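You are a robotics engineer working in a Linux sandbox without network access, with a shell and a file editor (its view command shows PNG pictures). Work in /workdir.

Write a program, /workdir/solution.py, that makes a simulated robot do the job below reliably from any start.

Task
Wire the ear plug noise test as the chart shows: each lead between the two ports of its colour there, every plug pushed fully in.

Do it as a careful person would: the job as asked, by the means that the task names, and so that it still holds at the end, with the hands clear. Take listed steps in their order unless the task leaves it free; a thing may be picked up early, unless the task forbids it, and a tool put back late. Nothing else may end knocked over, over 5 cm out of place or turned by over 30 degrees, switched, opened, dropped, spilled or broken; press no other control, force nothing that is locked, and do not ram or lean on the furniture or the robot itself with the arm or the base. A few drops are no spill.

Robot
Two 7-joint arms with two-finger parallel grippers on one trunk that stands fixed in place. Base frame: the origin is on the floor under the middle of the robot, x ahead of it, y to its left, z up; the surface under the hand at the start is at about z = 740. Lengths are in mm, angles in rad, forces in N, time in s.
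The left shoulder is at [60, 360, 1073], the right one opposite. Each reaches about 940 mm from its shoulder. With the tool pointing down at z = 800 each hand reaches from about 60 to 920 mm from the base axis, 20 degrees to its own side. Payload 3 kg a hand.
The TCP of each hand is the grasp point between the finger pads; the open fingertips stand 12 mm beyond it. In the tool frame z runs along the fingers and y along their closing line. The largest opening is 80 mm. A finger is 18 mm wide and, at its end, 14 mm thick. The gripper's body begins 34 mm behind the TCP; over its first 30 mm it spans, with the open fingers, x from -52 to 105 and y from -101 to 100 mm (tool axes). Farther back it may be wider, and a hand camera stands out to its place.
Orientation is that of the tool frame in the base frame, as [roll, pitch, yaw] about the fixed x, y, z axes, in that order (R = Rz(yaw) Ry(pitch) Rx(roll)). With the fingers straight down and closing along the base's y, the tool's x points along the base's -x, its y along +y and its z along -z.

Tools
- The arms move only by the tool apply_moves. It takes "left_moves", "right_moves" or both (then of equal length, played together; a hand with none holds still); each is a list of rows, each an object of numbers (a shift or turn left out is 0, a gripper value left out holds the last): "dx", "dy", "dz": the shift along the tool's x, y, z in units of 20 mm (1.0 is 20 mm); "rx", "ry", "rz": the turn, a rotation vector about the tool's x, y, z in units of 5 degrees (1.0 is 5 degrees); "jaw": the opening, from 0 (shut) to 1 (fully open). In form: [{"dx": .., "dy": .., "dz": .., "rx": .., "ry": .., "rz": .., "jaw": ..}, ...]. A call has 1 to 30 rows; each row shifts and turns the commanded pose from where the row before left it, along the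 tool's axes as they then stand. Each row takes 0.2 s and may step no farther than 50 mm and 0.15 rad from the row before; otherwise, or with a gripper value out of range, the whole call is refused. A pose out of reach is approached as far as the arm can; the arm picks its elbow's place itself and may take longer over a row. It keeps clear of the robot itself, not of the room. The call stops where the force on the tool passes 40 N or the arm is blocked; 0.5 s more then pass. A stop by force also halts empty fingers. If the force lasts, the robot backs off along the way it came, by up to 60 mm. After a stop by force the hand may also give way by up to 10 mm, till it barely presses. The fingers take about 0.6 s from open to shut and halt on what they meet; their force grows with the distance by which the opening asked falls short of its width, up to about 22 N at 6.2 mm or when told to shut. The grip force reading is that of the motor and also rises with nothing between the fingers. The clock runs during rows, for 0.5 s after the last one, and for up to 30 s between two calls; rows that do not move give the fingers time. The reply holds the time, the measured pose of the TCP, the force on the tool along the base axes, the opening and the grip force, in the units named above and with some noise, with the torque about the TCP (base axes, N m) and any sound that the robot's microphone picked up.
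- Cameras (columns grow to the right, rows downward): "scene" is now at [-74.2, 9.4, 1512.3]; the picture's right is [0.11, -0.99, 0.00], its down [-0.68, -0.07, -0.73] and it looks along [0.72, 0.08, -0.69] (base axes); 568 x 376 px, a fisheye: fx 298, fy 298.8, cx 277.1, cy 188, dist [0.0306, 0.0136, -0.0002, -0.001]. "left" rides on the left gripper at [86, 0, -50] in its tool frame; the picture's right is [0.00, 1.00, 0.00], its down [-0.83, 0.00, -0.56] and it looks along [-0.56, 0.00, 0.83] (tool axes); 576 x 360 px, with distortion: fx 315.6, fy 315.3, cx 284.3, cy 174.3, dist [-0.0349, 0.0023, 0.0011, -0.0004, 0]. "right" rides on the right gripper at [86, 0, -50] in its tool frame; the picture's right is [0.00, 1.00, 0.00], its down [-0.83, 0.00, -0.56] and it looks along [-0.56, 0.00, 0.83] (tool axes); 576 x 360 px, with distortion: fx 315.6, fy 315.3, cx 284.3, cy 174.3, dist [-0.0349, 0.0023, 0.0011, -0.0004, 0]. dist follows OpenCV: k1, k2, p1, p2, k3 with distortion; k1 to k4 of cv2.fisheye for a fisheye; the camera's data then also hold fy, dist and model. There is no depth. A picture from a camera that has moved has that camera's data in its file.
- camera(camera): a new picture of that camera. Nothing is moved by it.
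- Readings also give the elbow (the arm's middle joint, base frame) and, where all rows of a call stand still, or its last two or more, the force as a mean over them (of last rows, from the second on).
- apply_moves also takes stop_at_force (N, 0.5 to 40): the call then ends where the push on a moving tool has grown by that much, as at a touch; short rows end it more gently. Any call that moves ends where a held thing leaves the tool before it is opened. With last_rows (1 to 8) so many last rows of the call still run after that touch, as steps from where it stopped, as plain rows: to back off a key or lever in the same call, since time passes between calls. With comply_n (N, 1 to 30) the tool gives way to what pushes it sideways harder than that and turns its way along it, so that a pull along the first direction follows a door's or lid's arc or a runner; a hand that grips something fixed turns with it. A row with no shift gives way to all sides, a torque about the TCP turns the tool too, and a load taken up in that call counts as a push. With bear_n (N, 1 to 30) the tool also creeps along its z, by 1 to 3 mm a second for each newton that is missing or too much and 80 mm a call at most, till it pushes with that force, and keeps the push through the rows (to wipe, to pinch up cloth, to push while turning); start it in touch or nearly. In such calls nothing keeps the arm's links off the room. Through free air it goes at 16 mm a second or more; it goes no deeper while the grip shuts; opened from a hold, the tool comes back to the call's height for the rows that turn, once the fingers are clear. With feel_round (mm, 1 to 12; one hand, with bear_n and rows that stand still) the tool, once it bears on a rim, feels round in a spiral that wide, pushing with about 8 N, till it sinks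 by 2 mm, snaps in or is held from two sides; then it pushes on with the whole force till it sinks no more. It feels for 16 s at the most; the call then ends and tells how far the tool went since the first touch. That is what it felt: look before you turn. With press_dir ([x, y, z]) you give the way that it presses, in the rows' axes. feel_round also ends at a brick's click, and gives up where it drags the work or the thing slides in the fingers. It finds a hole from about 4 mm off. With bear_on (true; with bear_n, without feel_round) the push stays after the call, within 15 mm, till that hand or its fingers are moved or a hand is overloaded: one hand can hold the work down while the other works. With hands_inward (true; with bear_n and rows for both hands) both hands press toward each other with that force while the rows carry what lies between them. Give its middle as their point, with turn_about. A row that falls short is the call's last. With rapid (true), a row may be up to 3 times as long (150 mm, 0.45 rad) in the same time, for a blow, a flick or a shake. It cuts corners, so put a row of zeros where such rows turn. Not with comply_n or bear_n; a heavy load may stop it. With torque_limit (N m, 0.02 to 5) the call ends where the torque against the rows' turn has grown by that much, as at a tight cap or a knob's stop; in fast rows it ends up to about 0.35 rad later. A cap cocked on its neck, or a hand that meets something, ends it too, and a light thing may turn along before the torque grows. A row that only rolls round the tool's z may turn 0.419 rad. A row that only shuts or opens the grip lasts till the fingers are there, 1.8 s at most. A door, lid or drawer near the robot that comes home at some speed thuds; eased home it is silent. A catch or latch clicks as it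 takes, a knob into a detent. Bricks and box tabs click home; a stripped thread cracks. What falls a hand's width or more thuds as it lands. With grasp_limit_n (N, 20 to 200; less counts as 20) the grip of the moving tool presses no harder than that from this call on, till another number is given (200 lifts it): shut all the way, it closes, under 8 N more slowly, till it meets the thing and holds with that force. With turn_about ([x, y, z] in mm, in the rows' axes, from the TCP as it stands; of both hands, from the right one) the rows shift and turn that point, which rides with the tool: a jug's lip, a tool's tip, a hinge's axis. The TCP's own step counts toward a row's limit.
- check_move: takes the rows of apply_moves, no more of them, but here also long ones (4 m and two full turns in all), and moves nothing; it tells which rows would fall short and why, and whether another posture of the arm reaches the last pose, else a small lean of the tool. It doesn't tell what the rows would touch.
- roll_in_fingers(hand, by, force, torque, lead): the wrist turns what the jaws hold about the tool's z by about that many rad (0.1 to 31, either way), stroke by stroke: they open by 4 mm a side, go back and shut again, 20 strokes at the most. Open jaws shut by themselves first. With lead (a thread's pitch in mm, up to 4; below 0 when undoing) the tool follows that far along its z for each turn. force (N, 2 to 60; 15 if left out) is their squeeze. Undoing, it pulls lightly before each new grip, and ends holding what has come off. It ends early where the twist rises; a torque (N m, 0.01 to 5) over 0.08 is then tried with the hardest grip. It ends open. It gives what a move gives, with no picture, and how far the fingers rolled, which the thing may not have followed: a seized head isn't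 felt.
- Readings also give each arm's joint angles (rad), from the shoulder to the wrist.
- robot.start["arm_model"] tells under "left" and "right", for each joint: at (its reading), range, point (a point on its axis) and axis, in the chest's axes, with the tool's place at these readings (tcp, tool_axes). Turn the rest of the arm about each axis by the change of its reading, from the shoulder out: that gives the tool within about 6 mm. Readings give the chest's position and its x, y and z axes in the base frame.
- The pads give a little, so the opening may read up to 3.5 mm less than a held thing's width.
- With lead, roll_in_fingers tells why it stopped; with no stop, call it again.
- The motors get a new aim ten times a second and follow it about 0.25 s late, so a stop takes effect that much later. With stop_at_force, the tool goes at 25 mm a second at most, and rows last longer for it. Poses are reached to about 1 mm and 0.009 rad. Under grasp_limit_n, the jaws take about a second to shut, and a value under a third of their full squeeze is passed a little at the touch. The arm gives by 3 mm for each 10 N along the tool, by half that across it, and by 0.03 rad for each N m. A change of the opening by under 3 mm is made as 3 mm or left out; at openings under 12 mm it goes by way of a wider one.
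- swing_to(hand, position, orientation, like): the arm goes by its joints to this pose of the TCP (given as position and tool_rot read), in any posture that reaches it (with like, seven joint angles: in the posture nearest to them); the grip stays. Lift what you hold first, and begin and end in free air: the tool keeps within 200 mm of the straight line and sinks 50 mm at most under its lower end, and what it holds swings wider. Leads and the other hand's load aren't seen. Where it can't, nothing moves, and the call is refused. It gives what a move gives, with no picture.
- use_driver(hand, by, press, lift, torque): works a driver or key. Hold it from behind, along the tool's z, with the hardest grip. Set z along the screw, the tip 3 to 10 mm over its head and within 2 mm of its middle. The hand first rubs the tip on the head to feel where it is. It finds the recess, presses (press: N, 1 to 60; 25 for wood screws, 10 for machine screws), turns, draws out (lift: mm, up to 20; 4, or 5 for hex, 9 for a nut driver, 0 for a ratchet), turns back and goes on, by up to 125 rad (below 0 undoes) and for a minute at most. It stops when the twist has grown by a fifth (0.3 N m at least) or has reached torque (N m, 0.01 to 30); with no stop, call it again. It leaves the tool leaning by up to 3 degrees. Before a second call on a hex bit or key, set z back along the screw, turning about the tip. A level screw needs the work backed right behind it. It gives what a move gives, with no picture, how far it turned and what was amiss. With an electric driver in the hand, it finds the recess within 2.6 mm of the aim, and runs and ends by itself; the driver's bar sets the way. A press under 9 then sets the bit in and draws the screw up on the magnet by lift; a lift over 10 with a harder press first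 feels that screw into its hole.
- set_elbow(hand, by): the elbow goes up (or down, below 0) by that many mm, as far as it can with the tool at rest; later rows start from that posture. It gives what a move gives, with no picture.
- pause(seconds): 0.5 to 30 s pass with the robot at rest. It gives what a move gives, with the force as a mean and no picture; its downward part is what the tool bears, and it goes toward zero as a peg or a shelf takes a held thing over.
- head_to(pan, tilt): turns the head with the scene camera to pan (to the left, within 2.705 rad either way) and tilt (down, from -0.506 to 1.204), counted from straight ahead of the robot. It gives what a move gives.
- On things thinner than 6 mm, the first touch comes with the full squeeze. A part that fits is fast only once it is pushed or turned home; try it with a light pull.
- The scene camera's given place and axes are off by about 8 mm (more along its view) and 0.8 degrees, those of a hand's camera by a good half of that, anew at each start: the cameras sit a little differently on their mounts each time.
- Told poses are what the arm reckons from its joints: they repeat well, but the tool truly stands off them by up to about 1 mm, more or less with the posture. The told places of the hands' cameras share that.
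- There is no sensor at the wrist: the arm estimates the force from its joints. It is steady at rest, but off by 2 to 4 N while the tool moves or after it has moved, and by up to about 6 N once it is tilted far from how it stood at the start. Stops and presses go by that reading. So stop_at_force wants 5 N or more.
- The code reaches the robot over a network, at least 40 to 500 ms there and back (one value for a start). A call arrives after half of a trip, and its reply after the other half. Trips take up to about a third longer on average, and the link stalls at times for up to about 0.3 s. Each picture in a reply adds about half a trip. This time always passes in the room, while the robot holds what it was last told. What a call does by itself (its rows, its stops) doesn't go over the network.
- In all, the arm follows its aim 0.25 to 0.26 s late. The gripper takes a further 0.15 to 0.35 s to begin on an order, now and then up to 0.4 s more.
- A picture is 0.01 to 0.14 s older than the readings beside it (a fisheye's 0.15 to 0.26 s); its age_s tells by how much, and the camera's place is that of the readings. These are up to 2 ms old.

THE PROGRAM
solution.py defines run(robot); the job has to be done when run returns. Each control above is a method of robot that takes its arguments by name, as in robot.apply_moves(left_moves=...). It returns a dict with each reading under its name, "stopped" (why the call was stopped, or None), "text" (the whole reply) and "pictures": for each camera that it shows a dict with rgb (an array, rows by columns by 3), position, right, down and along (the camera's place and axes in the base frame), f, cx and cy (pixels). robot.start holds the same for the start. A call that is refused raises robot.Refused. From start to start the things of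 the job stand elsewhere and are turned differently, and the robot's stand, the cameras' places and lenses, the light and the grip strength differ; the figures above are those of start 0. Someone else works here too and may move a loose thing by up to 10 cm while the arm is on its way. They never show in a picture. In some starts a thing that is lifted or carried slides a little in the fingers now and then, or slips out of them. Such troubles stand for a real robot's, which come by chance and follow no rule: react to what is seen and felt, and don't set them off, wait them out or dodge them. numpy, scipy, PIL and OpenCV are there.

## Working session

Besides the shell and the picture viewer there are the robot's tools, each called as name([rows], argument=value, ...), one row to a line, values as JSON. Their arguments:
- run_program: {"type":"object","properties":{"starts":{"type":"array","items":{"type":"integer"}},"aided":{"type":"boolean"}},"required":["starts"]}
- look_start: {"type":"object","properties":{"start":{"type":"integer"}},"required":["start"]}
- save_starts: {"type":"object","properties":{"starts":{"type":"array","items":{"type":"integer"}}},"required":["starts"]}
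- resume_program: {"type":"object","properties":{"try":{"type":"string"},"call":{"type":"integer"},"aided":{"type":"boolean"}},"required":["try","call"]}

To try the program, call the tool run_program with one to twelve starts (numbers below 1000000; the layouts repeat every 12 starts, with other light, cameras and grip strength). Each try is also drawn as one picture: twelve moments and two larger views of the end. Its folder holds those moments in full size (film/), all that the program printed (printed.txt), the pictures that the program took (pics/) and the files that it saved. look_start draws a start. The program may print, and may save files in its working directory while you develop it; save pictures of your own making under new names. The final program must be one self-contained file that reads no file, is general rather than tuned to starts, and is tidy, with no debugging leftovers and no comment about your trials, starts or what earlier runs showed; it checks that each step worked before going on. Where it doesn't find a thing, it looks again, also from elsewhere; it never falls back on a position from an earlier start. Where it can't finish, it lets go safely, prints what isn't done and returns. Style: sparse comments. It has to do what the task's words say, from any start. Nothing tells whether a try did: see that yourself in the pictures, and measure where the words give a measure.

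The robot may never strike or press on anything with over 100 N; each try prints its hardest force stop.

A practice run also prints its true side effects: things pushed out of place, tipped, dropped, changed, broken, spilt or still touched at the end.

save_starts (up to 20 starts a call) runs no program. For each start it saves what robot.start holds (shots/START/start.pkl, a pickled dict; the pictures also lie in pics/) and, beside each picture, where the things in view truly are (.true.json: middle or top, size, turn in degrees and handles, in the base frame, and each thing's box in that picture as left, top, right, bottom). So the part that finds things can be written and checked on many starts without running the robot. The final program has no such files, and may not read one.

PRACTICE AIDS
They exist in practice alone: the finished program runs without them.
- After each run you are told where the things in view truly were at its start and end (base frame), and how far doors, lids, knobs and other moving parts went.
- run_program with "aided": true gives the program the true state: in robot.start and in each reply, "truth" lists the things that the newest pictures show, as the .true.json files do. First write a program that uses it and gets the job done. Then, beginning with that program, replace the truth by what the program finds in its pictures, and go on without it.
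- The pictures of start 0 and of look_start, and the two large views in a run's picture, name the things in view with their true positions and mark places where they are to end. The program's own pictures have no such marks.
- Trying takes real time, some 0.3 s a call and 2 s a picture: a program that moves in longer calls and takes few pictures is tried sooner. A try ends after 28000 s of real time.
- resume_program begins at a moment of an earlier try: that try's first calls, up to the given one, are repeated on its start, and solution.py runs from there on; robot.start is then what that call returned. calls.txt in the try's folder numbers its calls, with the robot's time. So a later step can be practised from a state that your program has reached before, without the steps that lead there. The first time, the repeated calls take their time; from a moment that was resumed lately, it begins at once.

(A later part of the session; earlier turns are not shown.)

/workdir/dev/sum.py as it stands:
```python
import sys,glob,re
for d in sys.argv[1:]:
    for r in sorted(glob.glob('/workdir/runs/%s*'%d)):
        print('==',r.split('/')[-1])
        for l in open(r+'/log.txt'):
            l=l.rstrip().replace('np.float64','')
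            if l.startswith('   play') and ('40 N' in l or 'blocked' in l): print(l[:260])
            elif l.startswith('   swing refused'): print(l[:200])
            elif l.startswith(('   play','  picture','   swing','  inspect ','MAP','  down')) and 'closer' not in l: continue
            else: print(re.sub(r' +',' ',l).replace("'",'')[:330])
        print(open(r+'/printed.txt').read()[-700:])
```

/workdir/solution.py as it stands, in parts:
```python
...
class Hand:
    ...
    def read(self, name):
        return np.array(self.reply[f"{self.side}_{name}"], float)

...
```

```bash
cd /workdir; cat src/g_hand.py
```

```text
Pose = namedtuple("Pose", "place deg tilt")

SHOULDER = np.array([60.0, 360.0, 1073.0])
REACH = 790.0
WRIST_RANGE = (-195.0, 88.0)


def wrist_turn(deg):
    """The same bearing, counted so that the wrist never turns through its stop."""
    return wrap(deg - np.mean(WRIST_RANGE)) + np.mean(WRIST_RANGE)


def shifted(pose, by):
    return pose._replace(place=pose.place + by)


def to_wrist(places, degs, tilts):
    return places - 215 * tool(degs, tilts)[..., 2] - SHOULDER


def within_reach(places, degs, tilts):
    turns = wrist_turn(degs)
    return (turns > WRIST_RANGE[0]) & (turns < WRIST_RANGE[1]) & (np.linalg.norm(to_wrist(places, degs, tilts), axis=-1) < REACH)


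def drawn_in(pose):
    """The pose, drawn level toward the shoulder if it lies beyond the arm's reach."""
    arm = to_wrist(*pose)
    return shifted(pose, -at_height(arm, 0) * max(1 - np.sqrt(REACH**2 - arm[2] ** 2) / np.hypot(*arm[:2]), 0))


def fingertip_drop(tilt):
    return 12 * np.cos(np.radians(tilt)) + 9 * np.abs(np.sin(np.radians(tilt)))


def hand_outline(opening):
    """Points on the gripper, its side box, its camera and the wrist, in tool axes."""
    def spread(sections, ys):
        return [(x, y, z) for x, z in sections for y in ys]

    half = opening / 2
    ring = np.radians(np.arange(0, 360, 20))
    return np.array(spread([(-20, -34), (-10, -34), (0, -34), (10, -34), (20, -34), (-30, -70), (30, -70), (-30, -100)],
                           np.linspace(-101, 101, 25))
                    + spread([(-52, -41), (-36, -41), (-52, -63), (-52, -85)], np.linspace(-20, 20, 5))
                    + spread([(93, -48), (105, -67), (72, -62), (87, -82), (55, -90)], (-15, 0, 15))
                    + spread([(-9, 12), (9, 12), (-10, -3), (10, -3)], (-half - 15, -half, half, half + 15))
                    + spread([(-11, -18), (11, -18)], (-half - 26, -half - 13, -half, half, half + 13, half + 26))
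                    + [(45 * np.cos(a), 45 * np.sin(a), z) for a in ring for z in (-112, -140, -170)])


def clearance(bench, places, degs, tilts, opening):
    """The gap between the hand at each of these poses and the devices with their plugs."""
    points = np.asarray(places)[..., None, :] + hand_outline(opening) @ np.swapaxes(tool(degs, tilts), -1, -2)
    return bench.distance(points).min(-1)


class Hand:
    def __init__(self, robot, side):
        self.robot, self.side, self.reply = robot, side, robot.start
        self.aim = self.place, self.axes
        self.pose = Pose(self.place, bearing(np.cross(self.axes[:, 1], UP)), 0.0)
        self.snaps = 0

    def read(self, name):
        return np.array(self.reply[f"{self.side}_{name}"], float)

    @property
    def place(self):
        return self.read("position")

    @property
    def axes(self):
        return Rotation.from_euler("xyz", self.read("tool_rot")).as_matrix()

    @property
    def opening(self):
        return float(self.read("opening"))

    def rows(self, poses, step, turn=0.14):
        (place, axes), last, rows = self.aim, self.pose._replace(place=self.aim[0]), []
        for pose in poses:
            sweep = wrist_turn(pose.deg) - wrist_turn(last.deg)
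            parts = int(np.ceil(max(np.linalg.norm(pose.place - last.place) / step,
                                    np.radians(np.hypot(sweep, pose.tilt - last.tilt)) / turn, 1)))
            for f in np.arange(1, parts + 1) / parts:
                shift = last.place + f * (pose.place - last.place) - place
                goal = tool(last.deg + f * sweep, last.tilt + f * (pose.tilt - last.tilt))
                spin = Rotation.from_matrix(axes.T @ goal).as_rotvec()
                pieces = int(np.linalg.norm(spin) / (turn + 0.005)) + 1
                for _ in range(pieces):
                    numbers = np.concatenate([axes.T @ shift / 20, np.degrees(spin) / 5]) / pieces
                    rows.append(dict(zip(("dx", "dy", "dz", "rx", "ry", "rz"), numbers.tolist())))
                    place, axes = place + shift / pieces, axes @ Rotation.from_rotvec(spin / pieces).as_matrix()
            last = pose
        return rows

    def play(self, rows, **options):
        for i in range(0, len(rows), 30):
            self.reply = self.robot.apply_moves(**{f"{self.side}_moves": rows[i:i + 30]}, **options)
            log('   play', len(rows), options, self.place, 'F', self.read('contact_force'), 'op', self.opening, 'q', self.read('joint angles'), self.reply.get('heard', ''), str(self.reply['stopped'] or '').replace('the force on the tool changed by as much as was asked','TOUCH')[:260], quiet=True)  #DBG
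            self.snaps += "snap" in str(self.reply.get("heard"))
            if self.reply["stopped"]:
                return False
        return True

    def can_reach(self, pose):
        rows = self.rows([pose], 150, 0.4)
        return "fall short" not in self.robot.check_move(**{f"{self.side}_moves": rows})["text"]

    def go(self, *poses, opening=None, step=45):
        """Moves through free air; raises Setback if the hand doesn't get there."""
        for _ in range(3):
            rows = self.rows(poses, step)
            if opening is not None:
                rows[0]["jaw"] = opening / 80
            arrived = self.play(rows)
            self.pose, poses = poses[-1], poses[-1:]
            self.aim = self.pose.place, tool(self.pose.deg, self.pose.tilt)
            turned_off = Rotation.from_matrix(self.axes.T @ self.aim[1]).magnitude()
            if arrived and np.linalg.norm(self.place - self.pose.place) < 2.2 and turned_off < 0.02:
                return
            self.aim = self.place, self.axes
            if not arrived:
                break
        self.stay()
        raise Setback("the hand did not get to where it was sent")

    def stay(self):
        """Takes the measured pose as the one to go on from."""
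        deg = bearing(np.cross(self.axes[:, 1], UP))
        self.aim = self.place, self.axes
        self.pose = Pose(self.place, deg, np.degrees(np.arctan2(self.axes[:, 2] @ heading(deg), -self.axes[2, 2])))

    def tow(self, poses):
        """Moves slowly with a lead in hand; if that pulls twice at the same spot, backs off and raises Setback."""
        way, done, last_stop = [self.pose, *poses], 0, np.full(3, np.inf)
        while not self.play(self.rows(way[done + 1:] or way[-1:], 26), stop_at_force=9):
            self.stay()
            done += int(np.argmin([np.linalg.norm(pose.place - self.place) for pose in way[done:]]))
            if self.opening < 0.5:
                raise Setback("the lead slipped out of the fingers")
            if np.linalg.norm(self.place - last_stop) < 20:
                self.go(way[max(done - 2, 0)], step=12)
                raise Setback("the lead is caught on something")
            last_stop = self.place
        self.pose, self.aim = way[-1], (way[-1].place, tool(way[-1].deg, way[-1].tilt))
        if np.linalg.norm(self.place - self.pose.place) > 2.2:
            self.stay()
            self.go(way[-1], step=20)

    def swing(self, pose, rolled=False):
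        """Goes to a pose by the joints and tells whether the arm could.

        It ends with the elbow up, or else `rolled` over, in which posture the fingers can point farther ahead."""
        azimuth, axes = np.radians(bearing(pose.place - SHOULDER)), tool(pose.deg, pose.tilt)
        like = [-azimuth, 0.1, 0.0, 2.0, 0.0, 1.3, np.radians(wrist_turn(pose.deg)) - azimuth]
        if rolled:
            like = [-azimuth - 1.2, 1.2, 1.1, 2.2, -2.4, 0.8, 1.3]
        try:
            self.reply = self.robot.swing_to(hand=self.side, position=pose.place.tolist(), like=like,
                                             orientation=Rotation.from_matrix(axes).as_euler("xyz").tolist())
        except self.robot.Refused as e:
            log('   swing refused', e)  #DBG
            return False
        log('   swing', self.place - pose.place, np.degrees(Rotation.from_matrix(self.axes.T @ axes).as_rotvec()), 'q', self.read('joint angles'), self.reply['stopped'] or '')  #DBG
        if self.reply["stopped"]:
            self.stay()
            return False
        self.aim, self.pose = (pose.place, axes), pose
        return True

    def settle(self, pose):
        """Goes to a pose and takes out what the arm's own tracking leaves over."""
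        self.go(pose, step=20)
        for _ in range(3):
            if np.linalg.norm(self.place - pose.place) > 0.5:
                self.aim = self.place, self.aim[1]
                self.go(pose)

    def feel(self, by, force, step=2.0, ease=0.0):
        """Moves straight, creeping over the last `ease` mm, until the push has grown by `force`; tells whether it did."""
        start, shares = self.aim[0], 1 - np.linspace(ease, 0, int(ease / 0.7) + 1) / np.linalg.norm(by)
        free = self.play(self.rows([self.pose._replace(place=start + f * by) for f in shares], step), stop_at_force=force)
        done = 1.0 if free else (self.place - start) @ by / (by @ by)
        self.aim = start + done * by, tool(self.pose.deg, self.pose.tilt)
        self.pose = self.pose._replace(place=self.aim[0])
        return not free

    def rock(self, pivot):
        """Leans round a point in a spiral that dies away, keeping up whatever push there is."""
        (place, deg, tilt), rounds = self.pose, np.arange(1, 21) / 8
        leans = 4 * (1 - rounds / rounds[-1]) * np.exp(2j * np.pi * rounds)
        lever = tool(deg, tilt).T @ (self.place - pivot)
        poses = [Pose(place + (tool(d, t) - tool(deg, tilt)) @ lever, d, t) for d, t in zip(deg + leans.real, tilt + leans.imag)]
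        if not self.play(self.rows(poses, 45)):
            self.stay()

    def grip(self, opening):
        if not self.play([{"jaw": opening / 80}]):
            self.stay()
            self.play([{"jaw": opening / 80}])
        return self.opening
```

```bash
cd /workdir; python3 dev/build.py; cp -r src old/src_041; python3 -c "import ast;ast.parse(open('solution.py').read());print('ok')"
```

```text
1847 lines
ok
```

run_program(starts=[120,121,122,123,124,125,126,127,128,129,130,131])

```text
start 120: the program ran to its end; ended at 1066 s after 598 calls; force stops 2, the hardest at 40 N; side effects: none; picture: runs/041_start120/film.png
truly, at the start (base frame, mm): yellow lead middle [608.0, 286.0, 743.0]; yellow plug middle [785.0, 436.0, 746.0], turned -47.0 degrees; yellow plug middle [431.0, 136.0, 746.0], turned 126.0 degrees; blue lead middle [584.0, 114.0, 743.0]; blue plug middle [767.0, 268.0, 747.0], turned 130.0 degrees; blue plug middle [404.0, -45.0, 747.0], turned -49.0 degrees; red lead middle [714.0, 208.0, 743.0]; red plug middle [885.0, 376.0, 747.0], turned 134.0 degrees; red plug middle [542.0, 40.0, 747.0], turned -45.0 degrees; green lead middle [569.0, 220.0, 743.0]; green plug middle [738.0, 377.0, 746.0], turned -47.0 degrees; battery pack middle [511.0, -115.0, 784.0], turned -138.0 degrees; level meter middle [638.0, 6.0, 799.0], turned -135.0 degrees; wiring chart middle [771.0, -34.0, 934.0], turned -136.0 degrees
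truly, at the end (base frame, mm): yellow lead middle [668.0, 270.0, 761.0]; yellow plug middle [843.0, 289.0, 780.0], turned -128.0 degrees; yellow plug middle [647.0, 107.0, 780.0], turned 53.0 degrees; blue lead middle [604.0, 212.0, 760.0]; blue plug middle [771.0, 205.0, 780.0], turned -135.0 degrees; blue plug middle [615.0, 65.0, 780.0], turned -135.0 degrees; red lead middle [581.0, 191.0, 764.0]; red plug middle [728.0, 163.0, 780.0], turned 45.0 degrees; red plug middle [578.0, 29.0, 780.0], turned 45.0 degrees; green lead middle [406.0, -11.0, 762.0]; green plug middle [464.0, -71.0, 779.0], turned -131.0 degrees; green plug middle [535.0, -1.0, 780.0], turned 46.0 degrees; battery pack middle [515.0, -121.0, 784.0], turned -135.0 degrees; level meter middle [639.0, 5.0, 799.0], turned -135.0 degrees; wiring chart middle [771.0, -34.0, 934.0], turned -136.0 degrees
Setback: the fingers met something above the table
All eight plugs are seated.

start 121: the program ran to its end; ended at 1326 s after 703 calls; force stops 0; side effects: none; picture: runs/041_start121/film.png
truly, at the start (base frame, mm): yellow lead middle [709.0, 293.0, 743.0]; yellow plug middle [827.0, 492.0, 746.0], turned -24.0 degrees; yellow plug middle [597.0, 91.0, 746.0], turned -31.0 degrees; blue lead middle [603.0, 168.0, 744.0]; blue plug middle [814.0, 282.0, 747.0], turned -67.0 degrees; blue plug middle [410.0, 28.0, 747.0], turned 128.0 degrees; red lead middle [702.0, 249.0, 744.0]; red plug middle [890.0, 398.0, 747.0], turned 126.0 degrees; red plug middle [537.0, 76.0, 747.0], turned -38.0 degrees; green lead middle [604.0, 272.0, 743.0]; green plug middle [721.0, 462.0, 746.0], turned 159.0 degrees; green plug middle [444.0, 109.0, 746.0], turned 125.0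 degrees; battery pack middle [527.0, -82.0, 784.0], turned -139.0 degrees; wiring chart middle [752.0, -48.0, 934.0], turned -134.0 degrees; level meter middle [674.0, 41.0, 799.0], turned -135.0 degrees
truly, at the end (base frame, mm): yellow lead middle [712.0, 306.0, 758.0]; yellow plug middle [873.0, 318.0, 779.0], turned -149.0 degrees; yellow plug middle [682.0, 143.0, 780.0], turned -134.0 degrees; blue lead middle [621.0, 215.0, 765.0]; blue plug middle [795.0, 231.0, 780.0], turned -135.0 degrees; blue plug middle [650.0, 101.0, 780.0], turned -134.0 degrees; red lead middle [598.0, 157.0, 769.0]; red plug middle [753.0, 188.0, 780.0], turned -135.0 degrees; red plug middle [614.0, 64.0, 780.0], turned 45.0 degrees; green lead middle [472.0, 86.0, 755.0]; green plug middle [570.0, 34.0, 780.0], turned -7.0 degrees; green plug middle [489.0, -48.0, 779.0], turned 45.0 degrees; battery pack middle [539.0, -97.0, 784.0], turned -135.0 degrees; level meter middle [674.0, 40.0, 799.0], turned -135.0 degrees; wiring chart middle [752.0, -48.0, 934.0], turned -134.0 degrees
Setback: the yellow plug missed the speaker INPUT socket
All eight plugs are seated.

start 122: the program ran to its end; ended at 1082 s after 636 calls; force stops 1, the hardest at 40 N; side effects: none; picture: runs/041_start122/film.png
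truly, at the start (base frame, mm): yellow lead middle [641.0, 246.0, 743.0]; yellow plug middle [818.0, 395.0, 746.0], turned -41.0 degrees; yellow plug middle [466.0, 95.0, 746.0], turned -40.0 degrees; blue lead middle [639.0, 127.0, 744.0]; blue plug middle [828.0, 274.0, 747.0], turned 130.0 degrees; blue plug middle [459.0, -28.0, 747.0], turned -47.0 degrees; red lead middle [725.0, 227.0, 743.0]; red plug middle [890.0, 401.0, 747.0], turned 137.0 degrees; red plug middle [563.0, 50.0, 747.0], turned -45.0 degrees; green lead middle [553.0, 197.0, 744.0]; green plug middle [735.0, 338.0, 746.0], turned -52.0 degrees; green plug middle [376.0, 50.0, 746.0], turned 129.0 degrees; battery pack middle [561.0, -117.0, 784.0], turned -124.0 degrees; level meter middle [697.0, 9.0, 799.0], turned -134.0 degrees; wiring chart middle [844.0, -23.0, 934.0], turned -135.0 degrees
truly, at the end (base frame, mm): yellow lead middle [740.0, 273.0, 771.0]; yellow plug middle [908.0, 284.0, 780.0], turned -167.0 degrees; yellow plug middle [714.0, 103.0, 780.0], turned -133.0 degrees; blue lead middle [664.0, 205.0, 761.0]; blue plug middle [837.0, 207.0, 780.0], turned -132.0 degrees; blue plug middle [682.0, 61.0, 780.0], turned -135.0 degrees; red lead middle [644.0, 186.0, 759.0]; red plug middle [795.0, 164.0, 780.0], turned 48.0 degrees; red plug middle [646.0, 24.0, 780.0], turned 45.0 degrees; green lead middle [517.0, 52.0, 764.0]; green plug middle [525.0, -82.0, 779.0], turned -124.0 degrees; green plug middle [602.0, -6.0, 780.0], turned 47.0 degrees; battery pack middle [575.0, -132.0, 784.0], turned -135.0 degrees; level meter middle [705.0, 1.0, 799.0], turned -135.0 degrees; wiring chart middle [844.0, -23.0, 934.0], turned -135.0 degrees
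Setback: the green plug missed the level meter POWER socket
All eight plugs are seated.

start 123: the program ran to its end; ended at 1405 s after 897 calls; force stops 11, the hardest at 78 N; side effects: none; picture: runs/041_start123/film.png
truly, at the start (base frame, mm): yellow lead middle [638.0, 269.0, 743.0]; yellow plug middle [800.0, 435.0, 746.0], turned -41.0 degrees; yellow plug middle [475.0, 103.0, 746.0], turned 131.0 degrees; blue lead middle [618.0, 67.0, 743.0]; blue plug middle [787.0, 237.0, 747.0], turned 135.0 degrees; blue plug middle [450.0, -104.0, 747.0], turned -44.0 degrees; red lead middle [631.0, 188.0, 743.0]; red plug middle [795.0, 363.0, 747.0], turned 135.0 degrees; red plug middle [467.0, 12.0, 747.0], turned -40.0 degrees; green lead middle [548.0, 144.0, 743.0]; green plug middle [710.0, 308.0, 746.0], turned -44.0 degrees; green plug middle [385.0, -18.0, 746.0], turned 134.0 degrees; battery pack middle [544.0, -162.0, 784.0], turned -135.0 degrees; level meter middle [664.0, -25.0, 799.0], turned -141.0 degrees; wiring chart middle [808.0, -58.0, 934.0], turned -135.0 degrees; test ear block middle [810.0, 110.0, 787.0], turned -139.0 degrees
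truly, at the end (base frame, mm): yellow lead middle [696.0, 235.0, 766.0]; yellow plug middle [866.0, 242.0, 780.0], turned -135.0 degrees; yellow plug middle [682.0, 73.0, 780.0], turned -134.0 degrees; blue lead middle [635.0, 180.0, 763.0]; blue plug middle [798.0, 162.0, 780.0], turned -135.0 degrees; blue plug middle [651.0, 30.0, 780.0], turned -135.0 degrees; red lead middle [599.0, 146.0, 760.0]; red plug middle [756.0, 120.0, 780.0], turned -135.0 degrees; red plug middle [615.0, -7.0, 780.0], turned -136.0 degrees; green lead middle [496.0, 17.0, 759.0]; green plug middle [494.0, -113.0, 781.0], turned -137.0 degrees; green plug middle [570.0, -37.0, 779.0], turned 115.0 degrees; battery pack middle [544.0, -162.0, 784.0], turned -135.0 degrees; level meter middle [674.0, -30.0, 799.0], turned -135.0 degrees; wiring chart middle [808.0, -58.0, 934.0], turned -135.0 degrees
Setback: the fingers met something above the table
Setback: the hand did not get to where it was sent
Setback: the yellow plug has slipped in the fingers
Setback: the hand did not get to where it was sent
Setback: the yellow plug has slipped in the fingers
Setback: the yellow plug has slipped in the fingers
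All eight plugs are seated.

start 124: the program ran to its end; ended at 900 s after 548 calls; force stops 0; side effects: none; picture: runs/041_start124/film.png
truly, at the start (base frame, mm): yellow lead middle [621.0, 268.0, 743.0]; yellow plug middle [804.0, 410.0, 746.0], turned -49.0 degrees; blue lead middle [673.0, 108.0, 743.0]; blue plug middle [842.0, 278.0, 747.0], turned 135.0 degrees; blue plug middle [506.0, -64.0, 747.0], turned -44.0 degrees; red lead middle [645.0, 159.0, 743.0]; red plug middle [817.0, 326.0, 747.0], turned 132.0 degrees; red plug middle [473.0, -9.0, 747.0], turned -42.0 degrees; green lead middle [566.0, 159.0, 743.0]; green plug middle [733.0, 317.0, 746.0], turned -46.0 degrees; green plug middle [398.0, 2.0, 746.0], turned 133.0 degrees; battery pack middle [579.0, -126.0, 784.0], turned -135.0 degrees; level meter middle [693.0, 16.0, 799.0], turned -141.0 degrees; wiring chart middle [883.0, 10.0, 934.0], turned -134.0 degrees
truly, at the end (base frame, mm): yellow lead middle [732.0, 265.0, 760.0]; yellow plug middle [904.0, 280.0, 780.0], turned -132.0 degrees; yellow plug middle [714.0, 104.0, 780.0], turned -127.0 degrees; blue lead middle [661.0, 192.0, 761.0]; blue plug middle [837.0, 201.0, 780.0], turned -135.0 degrees; blue plug middle [682.0, 62.0, 780.0], turned -134.0 degrees; red lead middle [638.0, 185.0, 762.0]; red plug middle [794.0, 159.0, 780.0], turned -129.0 degrees; red plug middle [647.0, 25.0, 780.0], turned -136.0 degrees; green lead middle [535.0, 60.0, 764.0]; green plug middle [602.0, -5.0, 780.0], turned 45.0 degrees; green plug middle [530.0, -77.0, 780.0], turned 45.0 degrees; battery pack middle [580.0, -127.0, 784.0], turned -135.0 degrees; level meter middle [706.0, 2.0, 799.0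], turned -135.0 degrees
Setback: the fingers met something above the table
All eight plugs are seated.

start 125: the program ran to its end; ended at 866 s after 476 calls; force stops 0; side effects: none; picture: runs/041_start125/film.png
truly, at the start (base frame, mm): yellow lead middle [578.0, 261.0, 743.0]; yellow plug middle [754.0, 412.0, 746.0], turned -51.0 degrees; blue lead middle [619.0, 146.0, 743.0]; blue plug middle [792.0, 312.0, 747.0], turned 134.0 degrees; blue plug middle [448.0, -22.0, 747.0], turned -45.0 degrees; red lead middle [550.0, 138.0, 743.0]; red plug middle [715.0, 312.0, 747.0], turned 133.0 degrees; red plug middle [386.0, -37.0, 747.0], turned -20.0 degrees; green lead middle [465.0, 190.0, 743.0]; green plug middle [617.0, 363.0, 746.0], turned -41.0 degrees; green plug middle [318.0, 14.0, 746.0], turned 140.0 degrees; wiring chart middle [775.0, -24.0, 934.0], turned -135.0 degrees; battery pack middle [497.0, -120.0, 784.0], turned -130.0 degrees; level meter middle [638.0, 6.0, 799.0], turned -135.0 degrees; test ear block middle [774.0, 152.0, 787.0], turned -139.0 degrees
truly, at the end (base frame, mm): yellow lead middle [666.0, 266.0, 765.0]; yellow plug middle [843.0, 289.0, 780.0], turned -135.0 degrees; yellow plug middle [646.0, 108.0, 780.0], turned 60.0 degrees; blue lead middle [607.0, 222.0, 760.0]; blue plug middle [767.0, 204.0, 780.0], turned -138.0 degrees; blue plug middle [616.0, 65.0, 780.0], turned -135.0 degrees; red lead middle [562.0, 182.0, 758.0]; red plug middle [723.0, 163.0, 780.0], turned 39.0 degrees; red plug middle [579.0, 28.0, 780.0], turned -138.0 degrees; green lead middle [402.0, -13.0, 760.0]; green plug middle [456.0, -81.0, 779.0], turned -128.0 degrees; green plug middle [535.0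, -2.0, 780.0], turned -148.0 degrees; battery pack middle [506.0, -131.0, 784.0], turned -135.0 degrees; level meter middle [639.0, 5.0, 799.0], turned -135.0 degrees; wiring chart middle [775.0, -24.0, 934.0], turned -135.0 degrees
All eight plugs are seated.

start 126: the program ran to its end; ended at 1108 s after 598 calls; force stops 2, the hardest at 40 N; side effects: none; picture: runs/041_start126/film.png
truly, at the start (base frame, mm): yellow lead middle [681.0, 269.0, 743.0]; yellow plug middle [832.0, 445.0, 746.0], turned -42.0 degrees; yellow plug middle [533.0, 91.0, 746.0], turned 135.0 degrees; blue lead middle [684.0, 117.0, 743.0]; blue plug middle [850.0, 290.0, 747.0], turned 126.0 degrees; blue plug middle [518.0, -56.0, 748.0], turned -34.0 degrees; red lead middle [658.0, 167.0, 743.0]; red plug middle [834.0, 329.0, 747.0], turned 130.0 degrees; red plug middle [482.0, 4.0, 747.0], turned -37.0 degrees; green lead middle [615.0, 154.0, 747.0]; green plug middle [642.0, 99.0, 746.0], turned -55.0 degrees; green plug middle [467.0, 33.0, 746.0], turned -40.0 degrees; battery pack middle [579.0, -127.0, 784.0], turned -135.0 degrees; level meter middle [709.0, 5.0, 799.0], turned -135.0 degrees
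truly, at the end (base frame, mm): yellow lead middle [736.0, 212.0, 767.0]; yellow plug middle [914.0, 290.0, 780.0], turned -133.0 degrees; yellow plug middle [717.0, 108.0, 780.0], turned 47.0 degrees; blue lead middle [696.0, 159.0, 759.0]; blue plug middle [841.0, 206.0, 780.0], turned -134.0 degrees; blue plug middle [686.0, 64.0, 780.0], turned 48.0 degrees; red lead middle [646.0, 158.0, 756.0]; red plug middle [799.0, 163.0, 780.0], turned 44.0 degrees; red plug middle [650.0, 28.0, 780.0], turned 48.0 degrees; green lead middle [576.0, 65.0, 767.0]; green plug middle [532.0, -75.0, 780.0], turned 40.0 degrees; green plug middle [606.0, -1.0, 780.0], turned 37.0 degrees; battery pack middle [580.0, -127.0, 784.0], turned -135.0 degrees; level meter middle [710.0, 5.0, 799.0], turned -135.0 degrees; wiring chart middle [844.0, -23.0, 934.0], turned -135.0 degrees
All eight plugs are seated.

start 127: the program ran to its end; ended at 1072 s after 541 calls; force stops 1, the hardest at 40 N; side effects: none; picture: runs/041_start127/film.png
truly, at the start (base frame, mm): yellow lead middle [585.0, 152.0, 743.0]; yellow plug middle [754.0, 311.0, 746.0], turned -44.0 degrees; yellow plug middle [416.0, -7.0, 746.0], turned 129.0 degrees; blue lead middle [634.0, 40.0, 743.0]; blue plug middle [808.0, 206.0, 747.0], turned 133.0 degrees; blue plug middle [462.0, -127.0, 747.0], turned -46.0 degrees; red lead middle [689.0, 122.0, 743.0]; red plug middle [857.0, 293.0, 747.0], turned 134.0 degrees; red plug middle [522.0, -50.0, 747.0], turned -41.0 degrees; green lead middle [595.0, 86.0, 743.0]; green plug middle [761.0, 244.0, 746.0], turned -46.0 degrees; green plug middle [427.0, -71.0, 746.0], turned 133.0 degrees; battery pack middle [559.0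, -191.0, 784.0], turned -144.0 degrees; wiring chart middle [844.0, -94.0, 934.0], turned -135.0 degrees; level meter middle [709.0, -65.0, 799.0], turned -135.0 degrees
truly, at the end (base frame, mm): yellow lead middle [742.0, 202.0, 770.0]; yellow plug middle [717.0, 37.0, 780.0], turned -142.0 degrees; blue lead middle [675.0, 151.0, 764.0]; blue plug middle [686.0, -6.0, 780.0], turned -135.0 degrees; red lead middle [644.0, 120.0, 762.0]; red plug middle [799.0, 93.0, 780.0], turned -135.0 degrees; red plug middle [649.0, -42.0, 780.0], turned -135.0 degrees; green lead middle [532.0, -17.0, 759.0]; green plug middle [523.0, -155.0, 780.0], turned -132.0 degrees; green plug middle [606.0, -72.0, 780.0], turned 77.0 degrees; battery pack middle [573.0, -205.0, 784.0], turned -135.0 degrees; level meter middle [710.0, -66.0, 799.0], turned -135.0 degrees; wiring chart middle [844.0, -94.0, 934.0], turned -135.0 degrees
All eight plugs are seated.

start 128: the program ran to its end; ended at 532 s after 318 calls; force stops 0; side effects: none; picture: runs/041_start128/film.png
truly, at the start (base frame, mm): yellow lead middle [622.0, 189.0, 743.0]; yellow plug middle [782.0, 357.0, 746.0], turned -41.0 degrees; yellow plug middle [462.0, 21.0, 746.0], turned 132.0 degrees; blue lead middle [645.0, 61.0, 743.0]; blue plug middle [822.0, 223.0, 747.0], turned 132.0 degrees; blue plug middle [470.0, -104.0, 747.0], turned -47.0 degrees; red lead middle [746.0, 122.0, 743.0]; red plug middle [905.0, 302.0, 747.0], turned 137.0 degrees; red plug middle [588.0, -59.0, 747.0], turned -38.0 degrees; green lead middle [666.0, 171.0, 743.0]; green plug middle [828.0, 334.0, 746.0], turned -44.0 degrees; green plug middle [504.0, 9.0, 746.0], turned 134.0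 degrees; wiring chart middle [844.0, -94.0, 934.0], turned -135.0 degrees; level meter middle [709.0, -65.0, 799.0], turned -135.0 degrees; battery pack middle [568.0, -201.0, 784.0], turned -143.0 degrees; test ear block middle [838.0, 77.0, 787.0], turned -136.0 degrees
truly, at the end (base frame, mm): yellow lead middle [622.0, 189.0, 743.0]; yellow plug middle [782.0, 357.0, 746.0], turned -36.0 degrees; yellow plug middle [462.0, 21.0, 746.0], turned 110.0 degrees; blue lead middle [646.0, 76.0, 743.0]; blue plug middle [807.0, 254.0, 747.0], turned -29.0 degrees; blue plug middle [477.0, -95.0, 748.0], turned -30.0 degrees; red lead middle [663.0, 151.0, 753.0]; red plug middle [832.0, 304.0, 748.0], turned -66.0 degrees; red plug middle [650.0, -43.0, 780.0], turned -135.0 degrees; green lead middle [670.0, 167.0, 743.0]; green plug middle [829.0, 334.0, 746.0], turned -25.0 degrees; green plug middle [504.0, 7.0, 746.0], turned 21.0 degrees; tone speaker middle [948.0, 163.0, 816.0], turned -135.0 degrees; test ear block middle [850.0, 65.0, 787.0], turned -135.0 degrees; wiring chart middle [844.0, -94.0, 934.0], turned -135.0 degrees; level meter middle [710.0, -66.0, 799.0], turned -135.0 degrees
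Setback: the red lead can't be taken where it was meant to be
Setback: the red lead can't be taken where it was meant to be
Setback: the red lead can't be taken where it was meant to be
Setback: the red lead can't be taken where it was meant to be
Setback: the red lead can't be taken where it was meant to be
Setback: the red lead can't be taken where it was meant to be
Setback: the red lead can't be taken where it was meant to be
Setback: the red lead can't be taken where it was meant to be
Not done: no plug is seated in speaker INPUT, test ears LEFT, test ears RIGHT, level meter TONE, level meter LEFT, level meter POWER, battery pack POWER

start 129: the program ran to its end; ended at 1114 s after 567 calls; force stops 1, the hardest at 40 N; side effects: none; picture: runs/041_start129/film.png
truly, at the start (base frame, mm): yellow lead middle [492.0, 218.0, 743.0]; yellow plug middle [657.0, 381.0, 746.0], turned -42.0 degrees; yellow plug middle [327.0, 55.0, 746.0], turned 130.0 degrees; blue lead middle [583.0, 109.0, 743.0]; blue plug middle [765.0, 266.0, 747.0], turned 130.0 degrees; blue plug middle [403.0, -49.0, 747.0], turned -48.0 degrees; red lead middle [544.0, 129.0, 743.0]; red plug middle [722.0, 290.0, 747.0], turned 130.0 degrees; red plug middle [366.0, -32.0, 747.0], turned -45.0 degrees; green lead middle [598.0, 246.0, 743.0]; green plug middle [752.0, 415.0, 746.0], turned -42.0 degrees; green plug middle [442.0, 77.0, 746.0], turned 137.0 degrees; battery pack middle [489.0, -106.0, 784.0], turned -135.0 degrees; level meter middle [620.0, 20.0, 799.0], turned -138.0 degrees; wiring chart middle [755.0, -35.0, 934.0], turned -135.0 degrees
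truly, at the end (base frame, mm): yellow lead middle [668.0, 269.0, 763.0]; yellow plug middle [843.0, 289.0, 780.0], turned -133.0 degrees; yellow plug middle [643.0, 104.0, 780.0], turned -138.0 degrees; blue lead middle [609.0, 223.0, 762.0]; blue plug middle [771.0, 205.0, 780.0], turned -135.0 degrees; blue plug middle [612.0, 61.0, 780.0], turned -135.0 degrees; red lead middle [570.0, 181.0, 763.0]; red plug middle [728.0, 163.0, 780.0], turned 45.0 degrees; red plug middle [575.0, 24.0, 780.0], turned 45.0 degrees; green lead middle [461.0, 55.0, 760.0]; green plug middle [456.0, -81.0, 780.0], turned -136.0 degrees; green plug middle [531.0, -5.0, 779.0], turned -149.0 degrees; battery pack middle [506.0, -130.0, 784.0], turned -135.0 degrees; level meter middle [635.0, 1.0, 799.0], turned -135.0 degrees; wiring chart middle [755.0, -35.0, 934.0], turned -135.0 degrees
Setback: the green lead is not in the fingers
All eight plugs are seated.

start 130: the program ran to its end; ended at 1157 s after 645 calls; force stops 3, the hardest at 40 N; side effects: none; picture: runs/041_start130/film.png
truly, at the start (base frame, mm): yellow lead middle [678.0, 252.0, 743.0]; yellow plug middle [871.0, 381.0, 746.0], turned -55.0 degrees; yellow plug middle [485.0, 123.0, 746.0], turned 119.0 degrees; blue lead middle [655.0, 104.0, 743.0]; blue plug middle [812.0, 285.0, 747.0], turned 139.0 degrees; blue plug middle [499.0, -79.0, 747.0], turned -40.0 degrees; red lead middle [599.0, 118.0, 743.0]; red plug middle [772.0, 284.0, 747.0], turned 129.0 degrees; red plug middle [438.0, -60.0, 747.0], turned -42.0 degrees; green lead middle [543.0, 180.0, 743.0]; green plug middle [720.0, 327.0, 746.0], turned -50.0 degrees; green plug middle [365.0, 35.0,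 746.0], turned 129.0 degrees; wiring chart middle [808.0, -59.0, 934.0], turned -135.0 degrees; battery pack middle [548.0, -151.0, 784.0], turned -135.0 degrees; level meter middle [665.0, -8.0, 799.0], turned -130.0 degrees; test ear block middle [809.0, 135.0, 787.0], turned -137.0 degrees
truly, at the end (base frame, mm): yellow lead middle [715.0, 245.0, 764.0]; yellow plug middle [890.0, 267.0, 780.0], turned -138.0 degrees; yellow plug middle [690.0, 80.0, 780.0], turned 46.0 degrees; blue lead middle [660.0, 202.0, 764.0]; blue plug middle [811.0, 176.0, 780.0], turned -135.0 degrees; blue plug middle [658.0, 38.0, 780.0], turned -135.0 degrees; red lead middle [607.0, 153.0, 759.0]; red plug middle [769.0, 133.0, 780.0], turned 43.0 degrees; red plug middle [621.0, 1.0, 780.0], turned -136.0 degrees; green lead middle [446.0, -39.0, 762.0]; green plug middle [502.0, -105.0, 780.0], turned -139.0 degrees; green plug middle [578.0, -30.0, 780.0], turned -142.0 degrees; battery pack middle [552.0, -155.0, 784.0], turned -135.0 degrees; level meter middle [682.0, -23.0, 799.0], turned -135.0 degrees; wiring chart middle [808.0, -59.0, 934.0], turned -135.0 degrees
All eight plugs are seated.

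start 131: the program ran to its end; ended at 866 s after 508 calls; force stops 3, the hardest at 40 N; side effects: none; picture: runs/041_start131/film.png
truly, at the start (base frame, mm): yellow lead middle [684.0, 219.0, 743.0]; yellow plug middle [861.0, 370.0, 746.0], turned -46.0 degrees; yellow plug middle [508.0, 68.0, 746.0], turned 125.0 degrees; blue lead middle [639.0, 38.0, 743.0]; blue plug middle [839.0, 170.0, 747.0], turned -60.0 degrees; blue plug middle [453.0, -113.0, 747.0], turned 132.0 degrees; red lead middle [727.0, 147.0, 743.0]; red plug middle [913.0, 299.0, 747.0], turned 125.0 degrees; red plug middle [542.0, -6.0, 747.0], turned -34.0 degrees; green lead middle [581.0, 96.0, 743.0]; green plug middle [755.0, 246.0, 746.0], turned -49.0 degrees; green plug middle [407.0, -53.0, 746.0], turned 130.0 degrees; wiring chart middle [854.0, -87.0, 934.0], turned -135.0 degrees; level meter middle [697.0, -52.0, 799.0], turned -129.0 degrees; battery pack middle [558.0, -183.0, 784.0], turned -133.0 degrees; test ear block middle [839.0, 87.0, 787.0], turned -139.0 degrees
truly, at the end (base frame, mm): yellow lead middle [739.0, 201.0, 764.0]; yellow plug middle [913.0, 219.0, 780.0], turned -131.0 degrees; yellow plug middle [719.0, 37.0, 780.0], turned -160.0 degrees; blue lead middle [680.0, 154.0, 762.0]; blue plug middle [836.0, 130.0, 780.0], turned -136.0 degrees; blue plug middle [688.0, -5.0, 780.0], turned -134.0 degrees; red lead middle [644.0, 118.0, 764.0]; red plug middle [794.0, 87.0, 780.0], turned -138.0 degrees; red plug middle [650.0, -41.0, 780.0], turned 45.0 degrees; green lead middle [472.0, -84.0, 761.0]; green plug middle [525.0, -154.0, 779.0], turned -128.0 degrees; green plug middle [606.0, -71.0, 780.0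], turned -146.0 degrees; battery pack middle [574.0, -203.0, 784.0], turned -135.0 degrees; level meter middle [711.0, -65.0, 799.0], turned -135.0 degrees; wiring chart middle [854.0, -87.0, 934.0], turned -135.0 degrees
All eight plugs are seated.
```

```bash
cd /workdir; cp solution.py old/solution_041.py; for s in 120 121 122 123 124 125 126 127 128 129 130 131; do echo -n "$s: "; grep -c "pushed.*snap" runs/041_start$s/log.txt; done; python3 dev/sum.py 041_start128 | grep -v "ring off\|push back\|shut in\|inspect closer\|^ push \[" | cut -c1-220 | tail -50
```

```text
120: 8
121: 8
122: 8
123: 8
124: 8
125: 8
126: 8
127: 8
128: 1
129: 8
130: 8
131: 8
 level meter [670.2 -27.3 780.6] -45.0
 battery pack [ 533.8 -156.3 780.5] -53.5
 test ears [802.9 112.7 780.4] -46.4
 speaker [911. 203.5 780.4] -48.0
sockets [3, 3, 4, 3, 3, 4, 3, 3] mount [-0.55764, -0.9351, -8.76701, -0.00303, -0.00271, -0.00542]
 level meter [670.7 -27.7 780.3] -44.9
 battery pack [ 530.9 -167.4 780.2] -45.1
 test ears [813.2 101.7 780.8] -44.1
 speaker [910.6 200. 781. ] -45.1
limits (array([-326., 37.]), array([459., 238.]))
options [(r, 320, 78, 48, 0, 0), (r, -137, 37, -131, 0, 0), (y, 277, 203, 46, 0, 0), (y, -181, 182, -134, 0, 0), (g, 297, 155, 46, 0, 0), (g, -162, 144, -135, 0, 0), (b, 205, 79, 44, 0, 0), (b, -254, 86, -136, 0, 0)]
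 lay red at (-14, 112, -95)
 pinch -62.0 44.0 deg -62 tilt 24 open 80 over 52 fwd True cost 5.5
options [(r, -32, 145, -102, 0, 0), (r, 312, 14, 25, 0, 0), (y, 277, 203, 46, 1, 0), (y, -182, 181, -133, 1, 0), (g, 297, 154, 44, 1, 0), (g, -162, 143, -134, 1, 0), (b, 203, 83, 32, 1, 0), (b, -255, 87, -137, 1, 0)]
 lay red at (262, 104, -18)
 pinch 238.0 45.0 deg -35 tilt 24 open 39 over 56 fwd True cost 6.1
options [(r, 288, 126, -2, 0, 0), (r, -32, 144, -77, 0, 0), (y, 277, 203, 46, 1, 0), (y, -182, 181, -134, 1, 0), (g, 297, 153, 47, 1, 0), (g, -162, 143, -135, 1, 0), (b, 216, 110, 51, 0, 0), (b, -244, 87, -133, 0, 0)]
 lay red at (-31, 61, -68)
 pinch -12.0 177.0 deg -54 tilt 8 open 25 over 16 fwd True cost 1.9
options [(r, 292, 126, 6, 0, 0), (r, -36, 63, -53, 0, 0), (y, 277, 203, 47, 1, 0), (y, -182, 182, -133, 1, 0), (g, 297, 153, 46, 1, 0), (g, -162, 143, -135, 1, 0), (b, 216, 110, 51, 1, 0), (b, -243, 88, -134, 1, 0)]
 grip red -35.0 78.0 -51 skew 0 tilt 31 behind 27 -> level meter RIGHT back 0
 held [ 0. -0.6 1. ] 0.71
 poke 0 0 depth 8.6 side 0.0 up 0.1
 pushed level meter RIGHT snap slid 0.2 short 0.0 F [-6.8 0.4 2. ]
options [(r, 269, 134, 25, 0, 0), (y, 277, 203, 47, 0, 0), (y, -182, 182, -133, 0, 0), (g, 297, 154, 45, 0, 0), (g, -163, 143, -139, 0, 0), (b, 216, 111, 51, 1, 0), (b, -244, 87, -135, 1, 0)]
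SETBACK the red lead cant be taken where it was meant to be
options [(r, 269, 134, 24, 0, 0), (y, 276, 203, 46, 0, 0), (y, -181, 181, -132, 0, 0), (g, 297, 154, 45, 0, 0), (g, -162, 142, -137, 0, 0), (b, 216, 110, 52, 1, 0), (b, -244, 87, -134, 1, 0)]
SETBACK the red lead cant be taken where it was meant to be
options [(r, 269, 134, 25, 0, 0), (y, 277, 203, 48, 0, 0), (y, -182, 181, -133, 0, 0), (g, 297, 154, 46, 0, 0), (g, -163, 143, -139, 0, 0), (b, 216, 111, 52, 1, 0), (b, -244, 87, -135, 1, 0)]
SETBACK the red lead cant be taken where it was meant to be
options [(r, 269, 134, 26, 0, 0), (y, 277, 203, 46, 0, 0), (y, -182, 181, -133, 0, 0), (g, 297, 154, 45, 0, 0), (g, -163, 142, -139, 0, 0), (b, 216, 110, 49, 1, 0), (b, -244, 87, -133, 1, 0)]
SETBACK the red lead cant be taken where it was meant to be
options [(r, 269, 134, 24, 0, 0), (y, 277, 203, 47, 0, 0), (y, -182, 182, -133, 0, 0), (g, 297, 154, 46, 0, 0), (g, -164, 143, -139, 0, 0), (b, 216, 111, 52, 1, 0), (b, -244, 87, -135, 1, 0)]
SETBACK the red lead cant be taken where it was meant to be
options [(r, 269, 134, 24, 0, 0), (y, 277, 203, 48, 0, 0), (y, -182, 182, -134, 0, 0), (g, 297, 154, 46, 0, 0), (g, -163, 143, -139, 0, 0), (b, 216, 111, 51, 1, 0), (b, -244, 88, -135, 1, 0)]
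SETBACK the red lead cant be taken where it was meant to be
options [(r, 269, 134, 25, 0, 0), (y, 277, 203, 48, 0, 0), (y, -182, 181, -134, 0, 0), (g, 297, 154, 45, 0, 0), (g, -163, 142, -137, 0, 0), (b, 216, 110, 51, 1, 0), (b, -244, 87, -133, 1, 0)]
SETBACK the red lead cant be taken where it was meant to be
options [(r, 269, 134, 24, 0, 0), (y, 277, 203, 46, 0, 0), (y, -181, 182, -133, 0, 0), (g, 297, 154, 45, 0, 0), (g, -163, 143, -139, 0, 0), (b, 216, 111, 51, 1, 0), (b, -244, 87, -134, 1, 0)]
SETBACK the red lead cant be taken where it was meant to be
Setback: the red lead can't be taken where it was meant to be
Setback: the red lead can't be taken where it was meant to be
Setback: the red lead can't be taken where it was meant to be
Setback: the red lead can't be taken where it was meant to be
Setback: the red lead can't be taken where it was meant to be
Setback: the red lead can't be taken where it was meant to be
Setback: the red lead can't be taken where it was meant to be
Setback: the red lead can't be taken where it was meant to be
Not done: no plug is seated in speaker INPUT, test ears LEFT, test ears RIGHT, level meter TONE, level meter LEFT, level meter POWER, battery pack POWER
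```

```bash
cd /workdir; grep -n -i "force\b.*N\|passed\|blocked" runs/041_start123/log.txt | grep -v TOUCH | cut -c1-420 | head -30; ls runs/041_start123 | head -50
```

```text
190:   play 1 {} [732.  182.1 755.2] F [0.2 1.3 0.4] op 12.5 q [-0.1  0.9  0.3  1.7  0.3  0.5 -1.5]  stopped in row 1 (left hand): the force on the tool passed its limit at 40 N (the readings are from after the stop); the commanded pose is now the measured one
311:   play 1 {'stop_at_force': 30} [781.6 178.6 789.2] F [-8.6  9.8  1.3] op 13.5 q [-0.3  1.   0.5  1.7 -0.4  0.2 -0.5] snap 
408:   play 1 {'stop_at_force': 30} [603.3   4.  794.5] F [-3.2  2.2 -2.5] op 13.5 q [ 0.   1.   0.8  1.7  1.8 -0.4 -2.4]  stopped in row 1 (left hand): the force on the tool passed its limit at 43 N (the readings are from after the stop); the commanded pose is now the measured one
412:   play 1 {'stop_at_force': 30} [606.9   1.2 801.8] F [0.1 0.6 5.6] op 0.0 q [ 0.   0.9  0.8  1.7  1.8 -0.4 -2.4]  stopped in row 1 (left hand): the force on the tool passed its limit at 78 N (the readings are from after the stop); the commanded pose is now the measured one
416:   play 3 {'stop_at_force': 30} [608.5   2.4 802.3] F [-1.4  3.8  7.2] op 0.0 q [ 0.   0.9  0.8  1.7  1.8 -0.4 -2.4]  stopped in row 3 (left hand): the force on the tool passed its limit at 46 N (the readings are from after the stop); the commanded pose is now the measured one
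420:   play 3 {'stop_at_force': 30} [608.7   3.  802.2] F [-3.4  4.3  7.7] op 0.0 q [ 0.   0.9  0.8  1.7  1.8 -0.4 -2.4]  stopped in row 3 (left hand): the force on the tool passed its limit at 44 N (the readings are from after the stop); the commanded pose is now the measured one
424:   play 3 {'stop_at_force': 30} [609.    4.  802.4] F [-2.8  5.7  8.3] op 0.0 q [ 0.   0.9  0.8  1.7  1.8 -0.4 -2.4]  stopped in row 3 (left hand): the force on the tool passed its limit at 45 N (the readings are from after the stop); the commanded pose is now the measured one
428:   play 3 {'stop_at_force': 30} [609.4   4.5 802.3] F [-3.9  5.4  9. ] op 0.0 q [ 0.   0.9  0.8  1.7  1.8 -0.4 -2.4]  stopped in row 3 (left hand): the force on the tool passed its limit at 45 N (the readings are from after the stop); the commanded pose is now the measured one
432:   play 3 {'stop_at_force': 30} [609.5   5.5 802.1] F [-2.8  4.8  7.4] op 0.0 q [ 0.1  0.9  0.8  1.7  1.8 -0.4 -2.4]  stopped in row 3 (left hand): the force on the tool passed its limit at 44 N (the readings are from after the stop); the commanded pose is now the measured one
436:   play 3 {'stop_at_force': 30} [609.5   6.3 802.5] F [-3.2  6.9  8.4] op 0.0 q [ 0.1  0.9  0.8  1.7  1.8 -0.4 -2.4]  stopped in row 3 (left hand): the force on the tool passed its limit at 46 N (the readings are from after the stop); the commanded pose is now the measured one
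440:   play 3 {'stop_at_force': 30} [609.6   6.8 802.3] F [-4.2  6.2  9. ] op 0.0 q [ 0.1  0.9  0.8  1.7  1.8 -0.4 -2.4]  stopped in row 3 (left hand): the force on the tool passed its limit at 47 N (the readings are from after the stop); the commanded pose is now the measured one
444:   play 3 {'stop_at_force': 30} [610.    7.3 802.5] F [-3.4  5.5 10.5] op 0.0 q [ 0.1  0.9  0.7  1.7  1.8 -0.4 -2.3]  stopped in row 3 (left hand): the force on the tool passed its limit at 47 N (the readings are from after the stop); the commanded pose is now the measured one
497:   play 1 {'stop_at_force': 30} [598.7   8.6 783.9] F [-9.3  8.3  1.5] op 13.9 q [ 0.3  0.7  0.3  2.1  0.2 -0.2 -0.5] snap 
567:   play 1 {'stop_at_force': 30} [740.7 134.7 789.4] F [-9.3  9.2  0.5] op 13.9 q [-0.3  1.   0.6  1.8 -0.8  0.1 -0.1] snap 
650:   play 1 {'stop_at_force': 30} [633.   48.2 788.4] F [-8.7  8.7  0.4] op 13.9 q [ 0.2  0.7  0.4  2.   0.9 -0.1 -1.3] snap 
844:   play 1 {'stop_at_force': 30} [562.2 -28.6 788.8] F [-8.2  9.1  1. ] op 10.6 q [ 0.5  0.8  0.4  1.7  2.2 -0.2 -2.5] snap 
1190:   play 1 {'stop_at_force': 30} [858.5 250.1 790.2] F [-10.2   9.8  -1.1] op 10.9 q [-0.2  1.1  0.4  1.3  0.   0.4 -0.9] snap 
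1263:   play 1 {'stop_at_force': 30} [672.8  81.5 788.5] F [-8.4  9.   2.4] op 10.9 q [ 0.1  0.8  0.4  2.   0.7 -0.1 -1.2] snap 
calls.txt
film
film.png
log.txt
map01_survey.jpg
map01_survey.pkl
map02_close.jpg
map02_close.pkl
map03_survey.jpg
map03_survey.pkl
map04_close.jpg
map04_close.pkl
map05_survey.jpg
map05_survey.pkl
map06_close.jpg
map06_close.pkl
map07_survey.jpg
map07_survey.pkl
map08_close.jpg
map08_close.pkl
map09_survey.jpg
map09_survey.pkl
map10_close.jpg
map10_close.pkl
map11_survey.jpg
map11_survey.pkl
map12_survey.jpg
map12_survey.pkl
map13_close.jpg
map13_close.pkl
map14_survey.jpg
map14_survey.pkl
map15_close.jpg
map15_close.pkl
map16_survey.jpg
map16_survey.pkl
map17_close.jpg
map17_close.pkl
map18_survey.jpg
map18_survey.pkl
map19_close.jpg
map19_close.pkl
map20_survey.jpg
map20_survey.pkl
map21_close.jpg
map21_close.pkl
map22_survey.jpg
map22_survey.pkl
map23_close.jpg
map23_close.pkl
```

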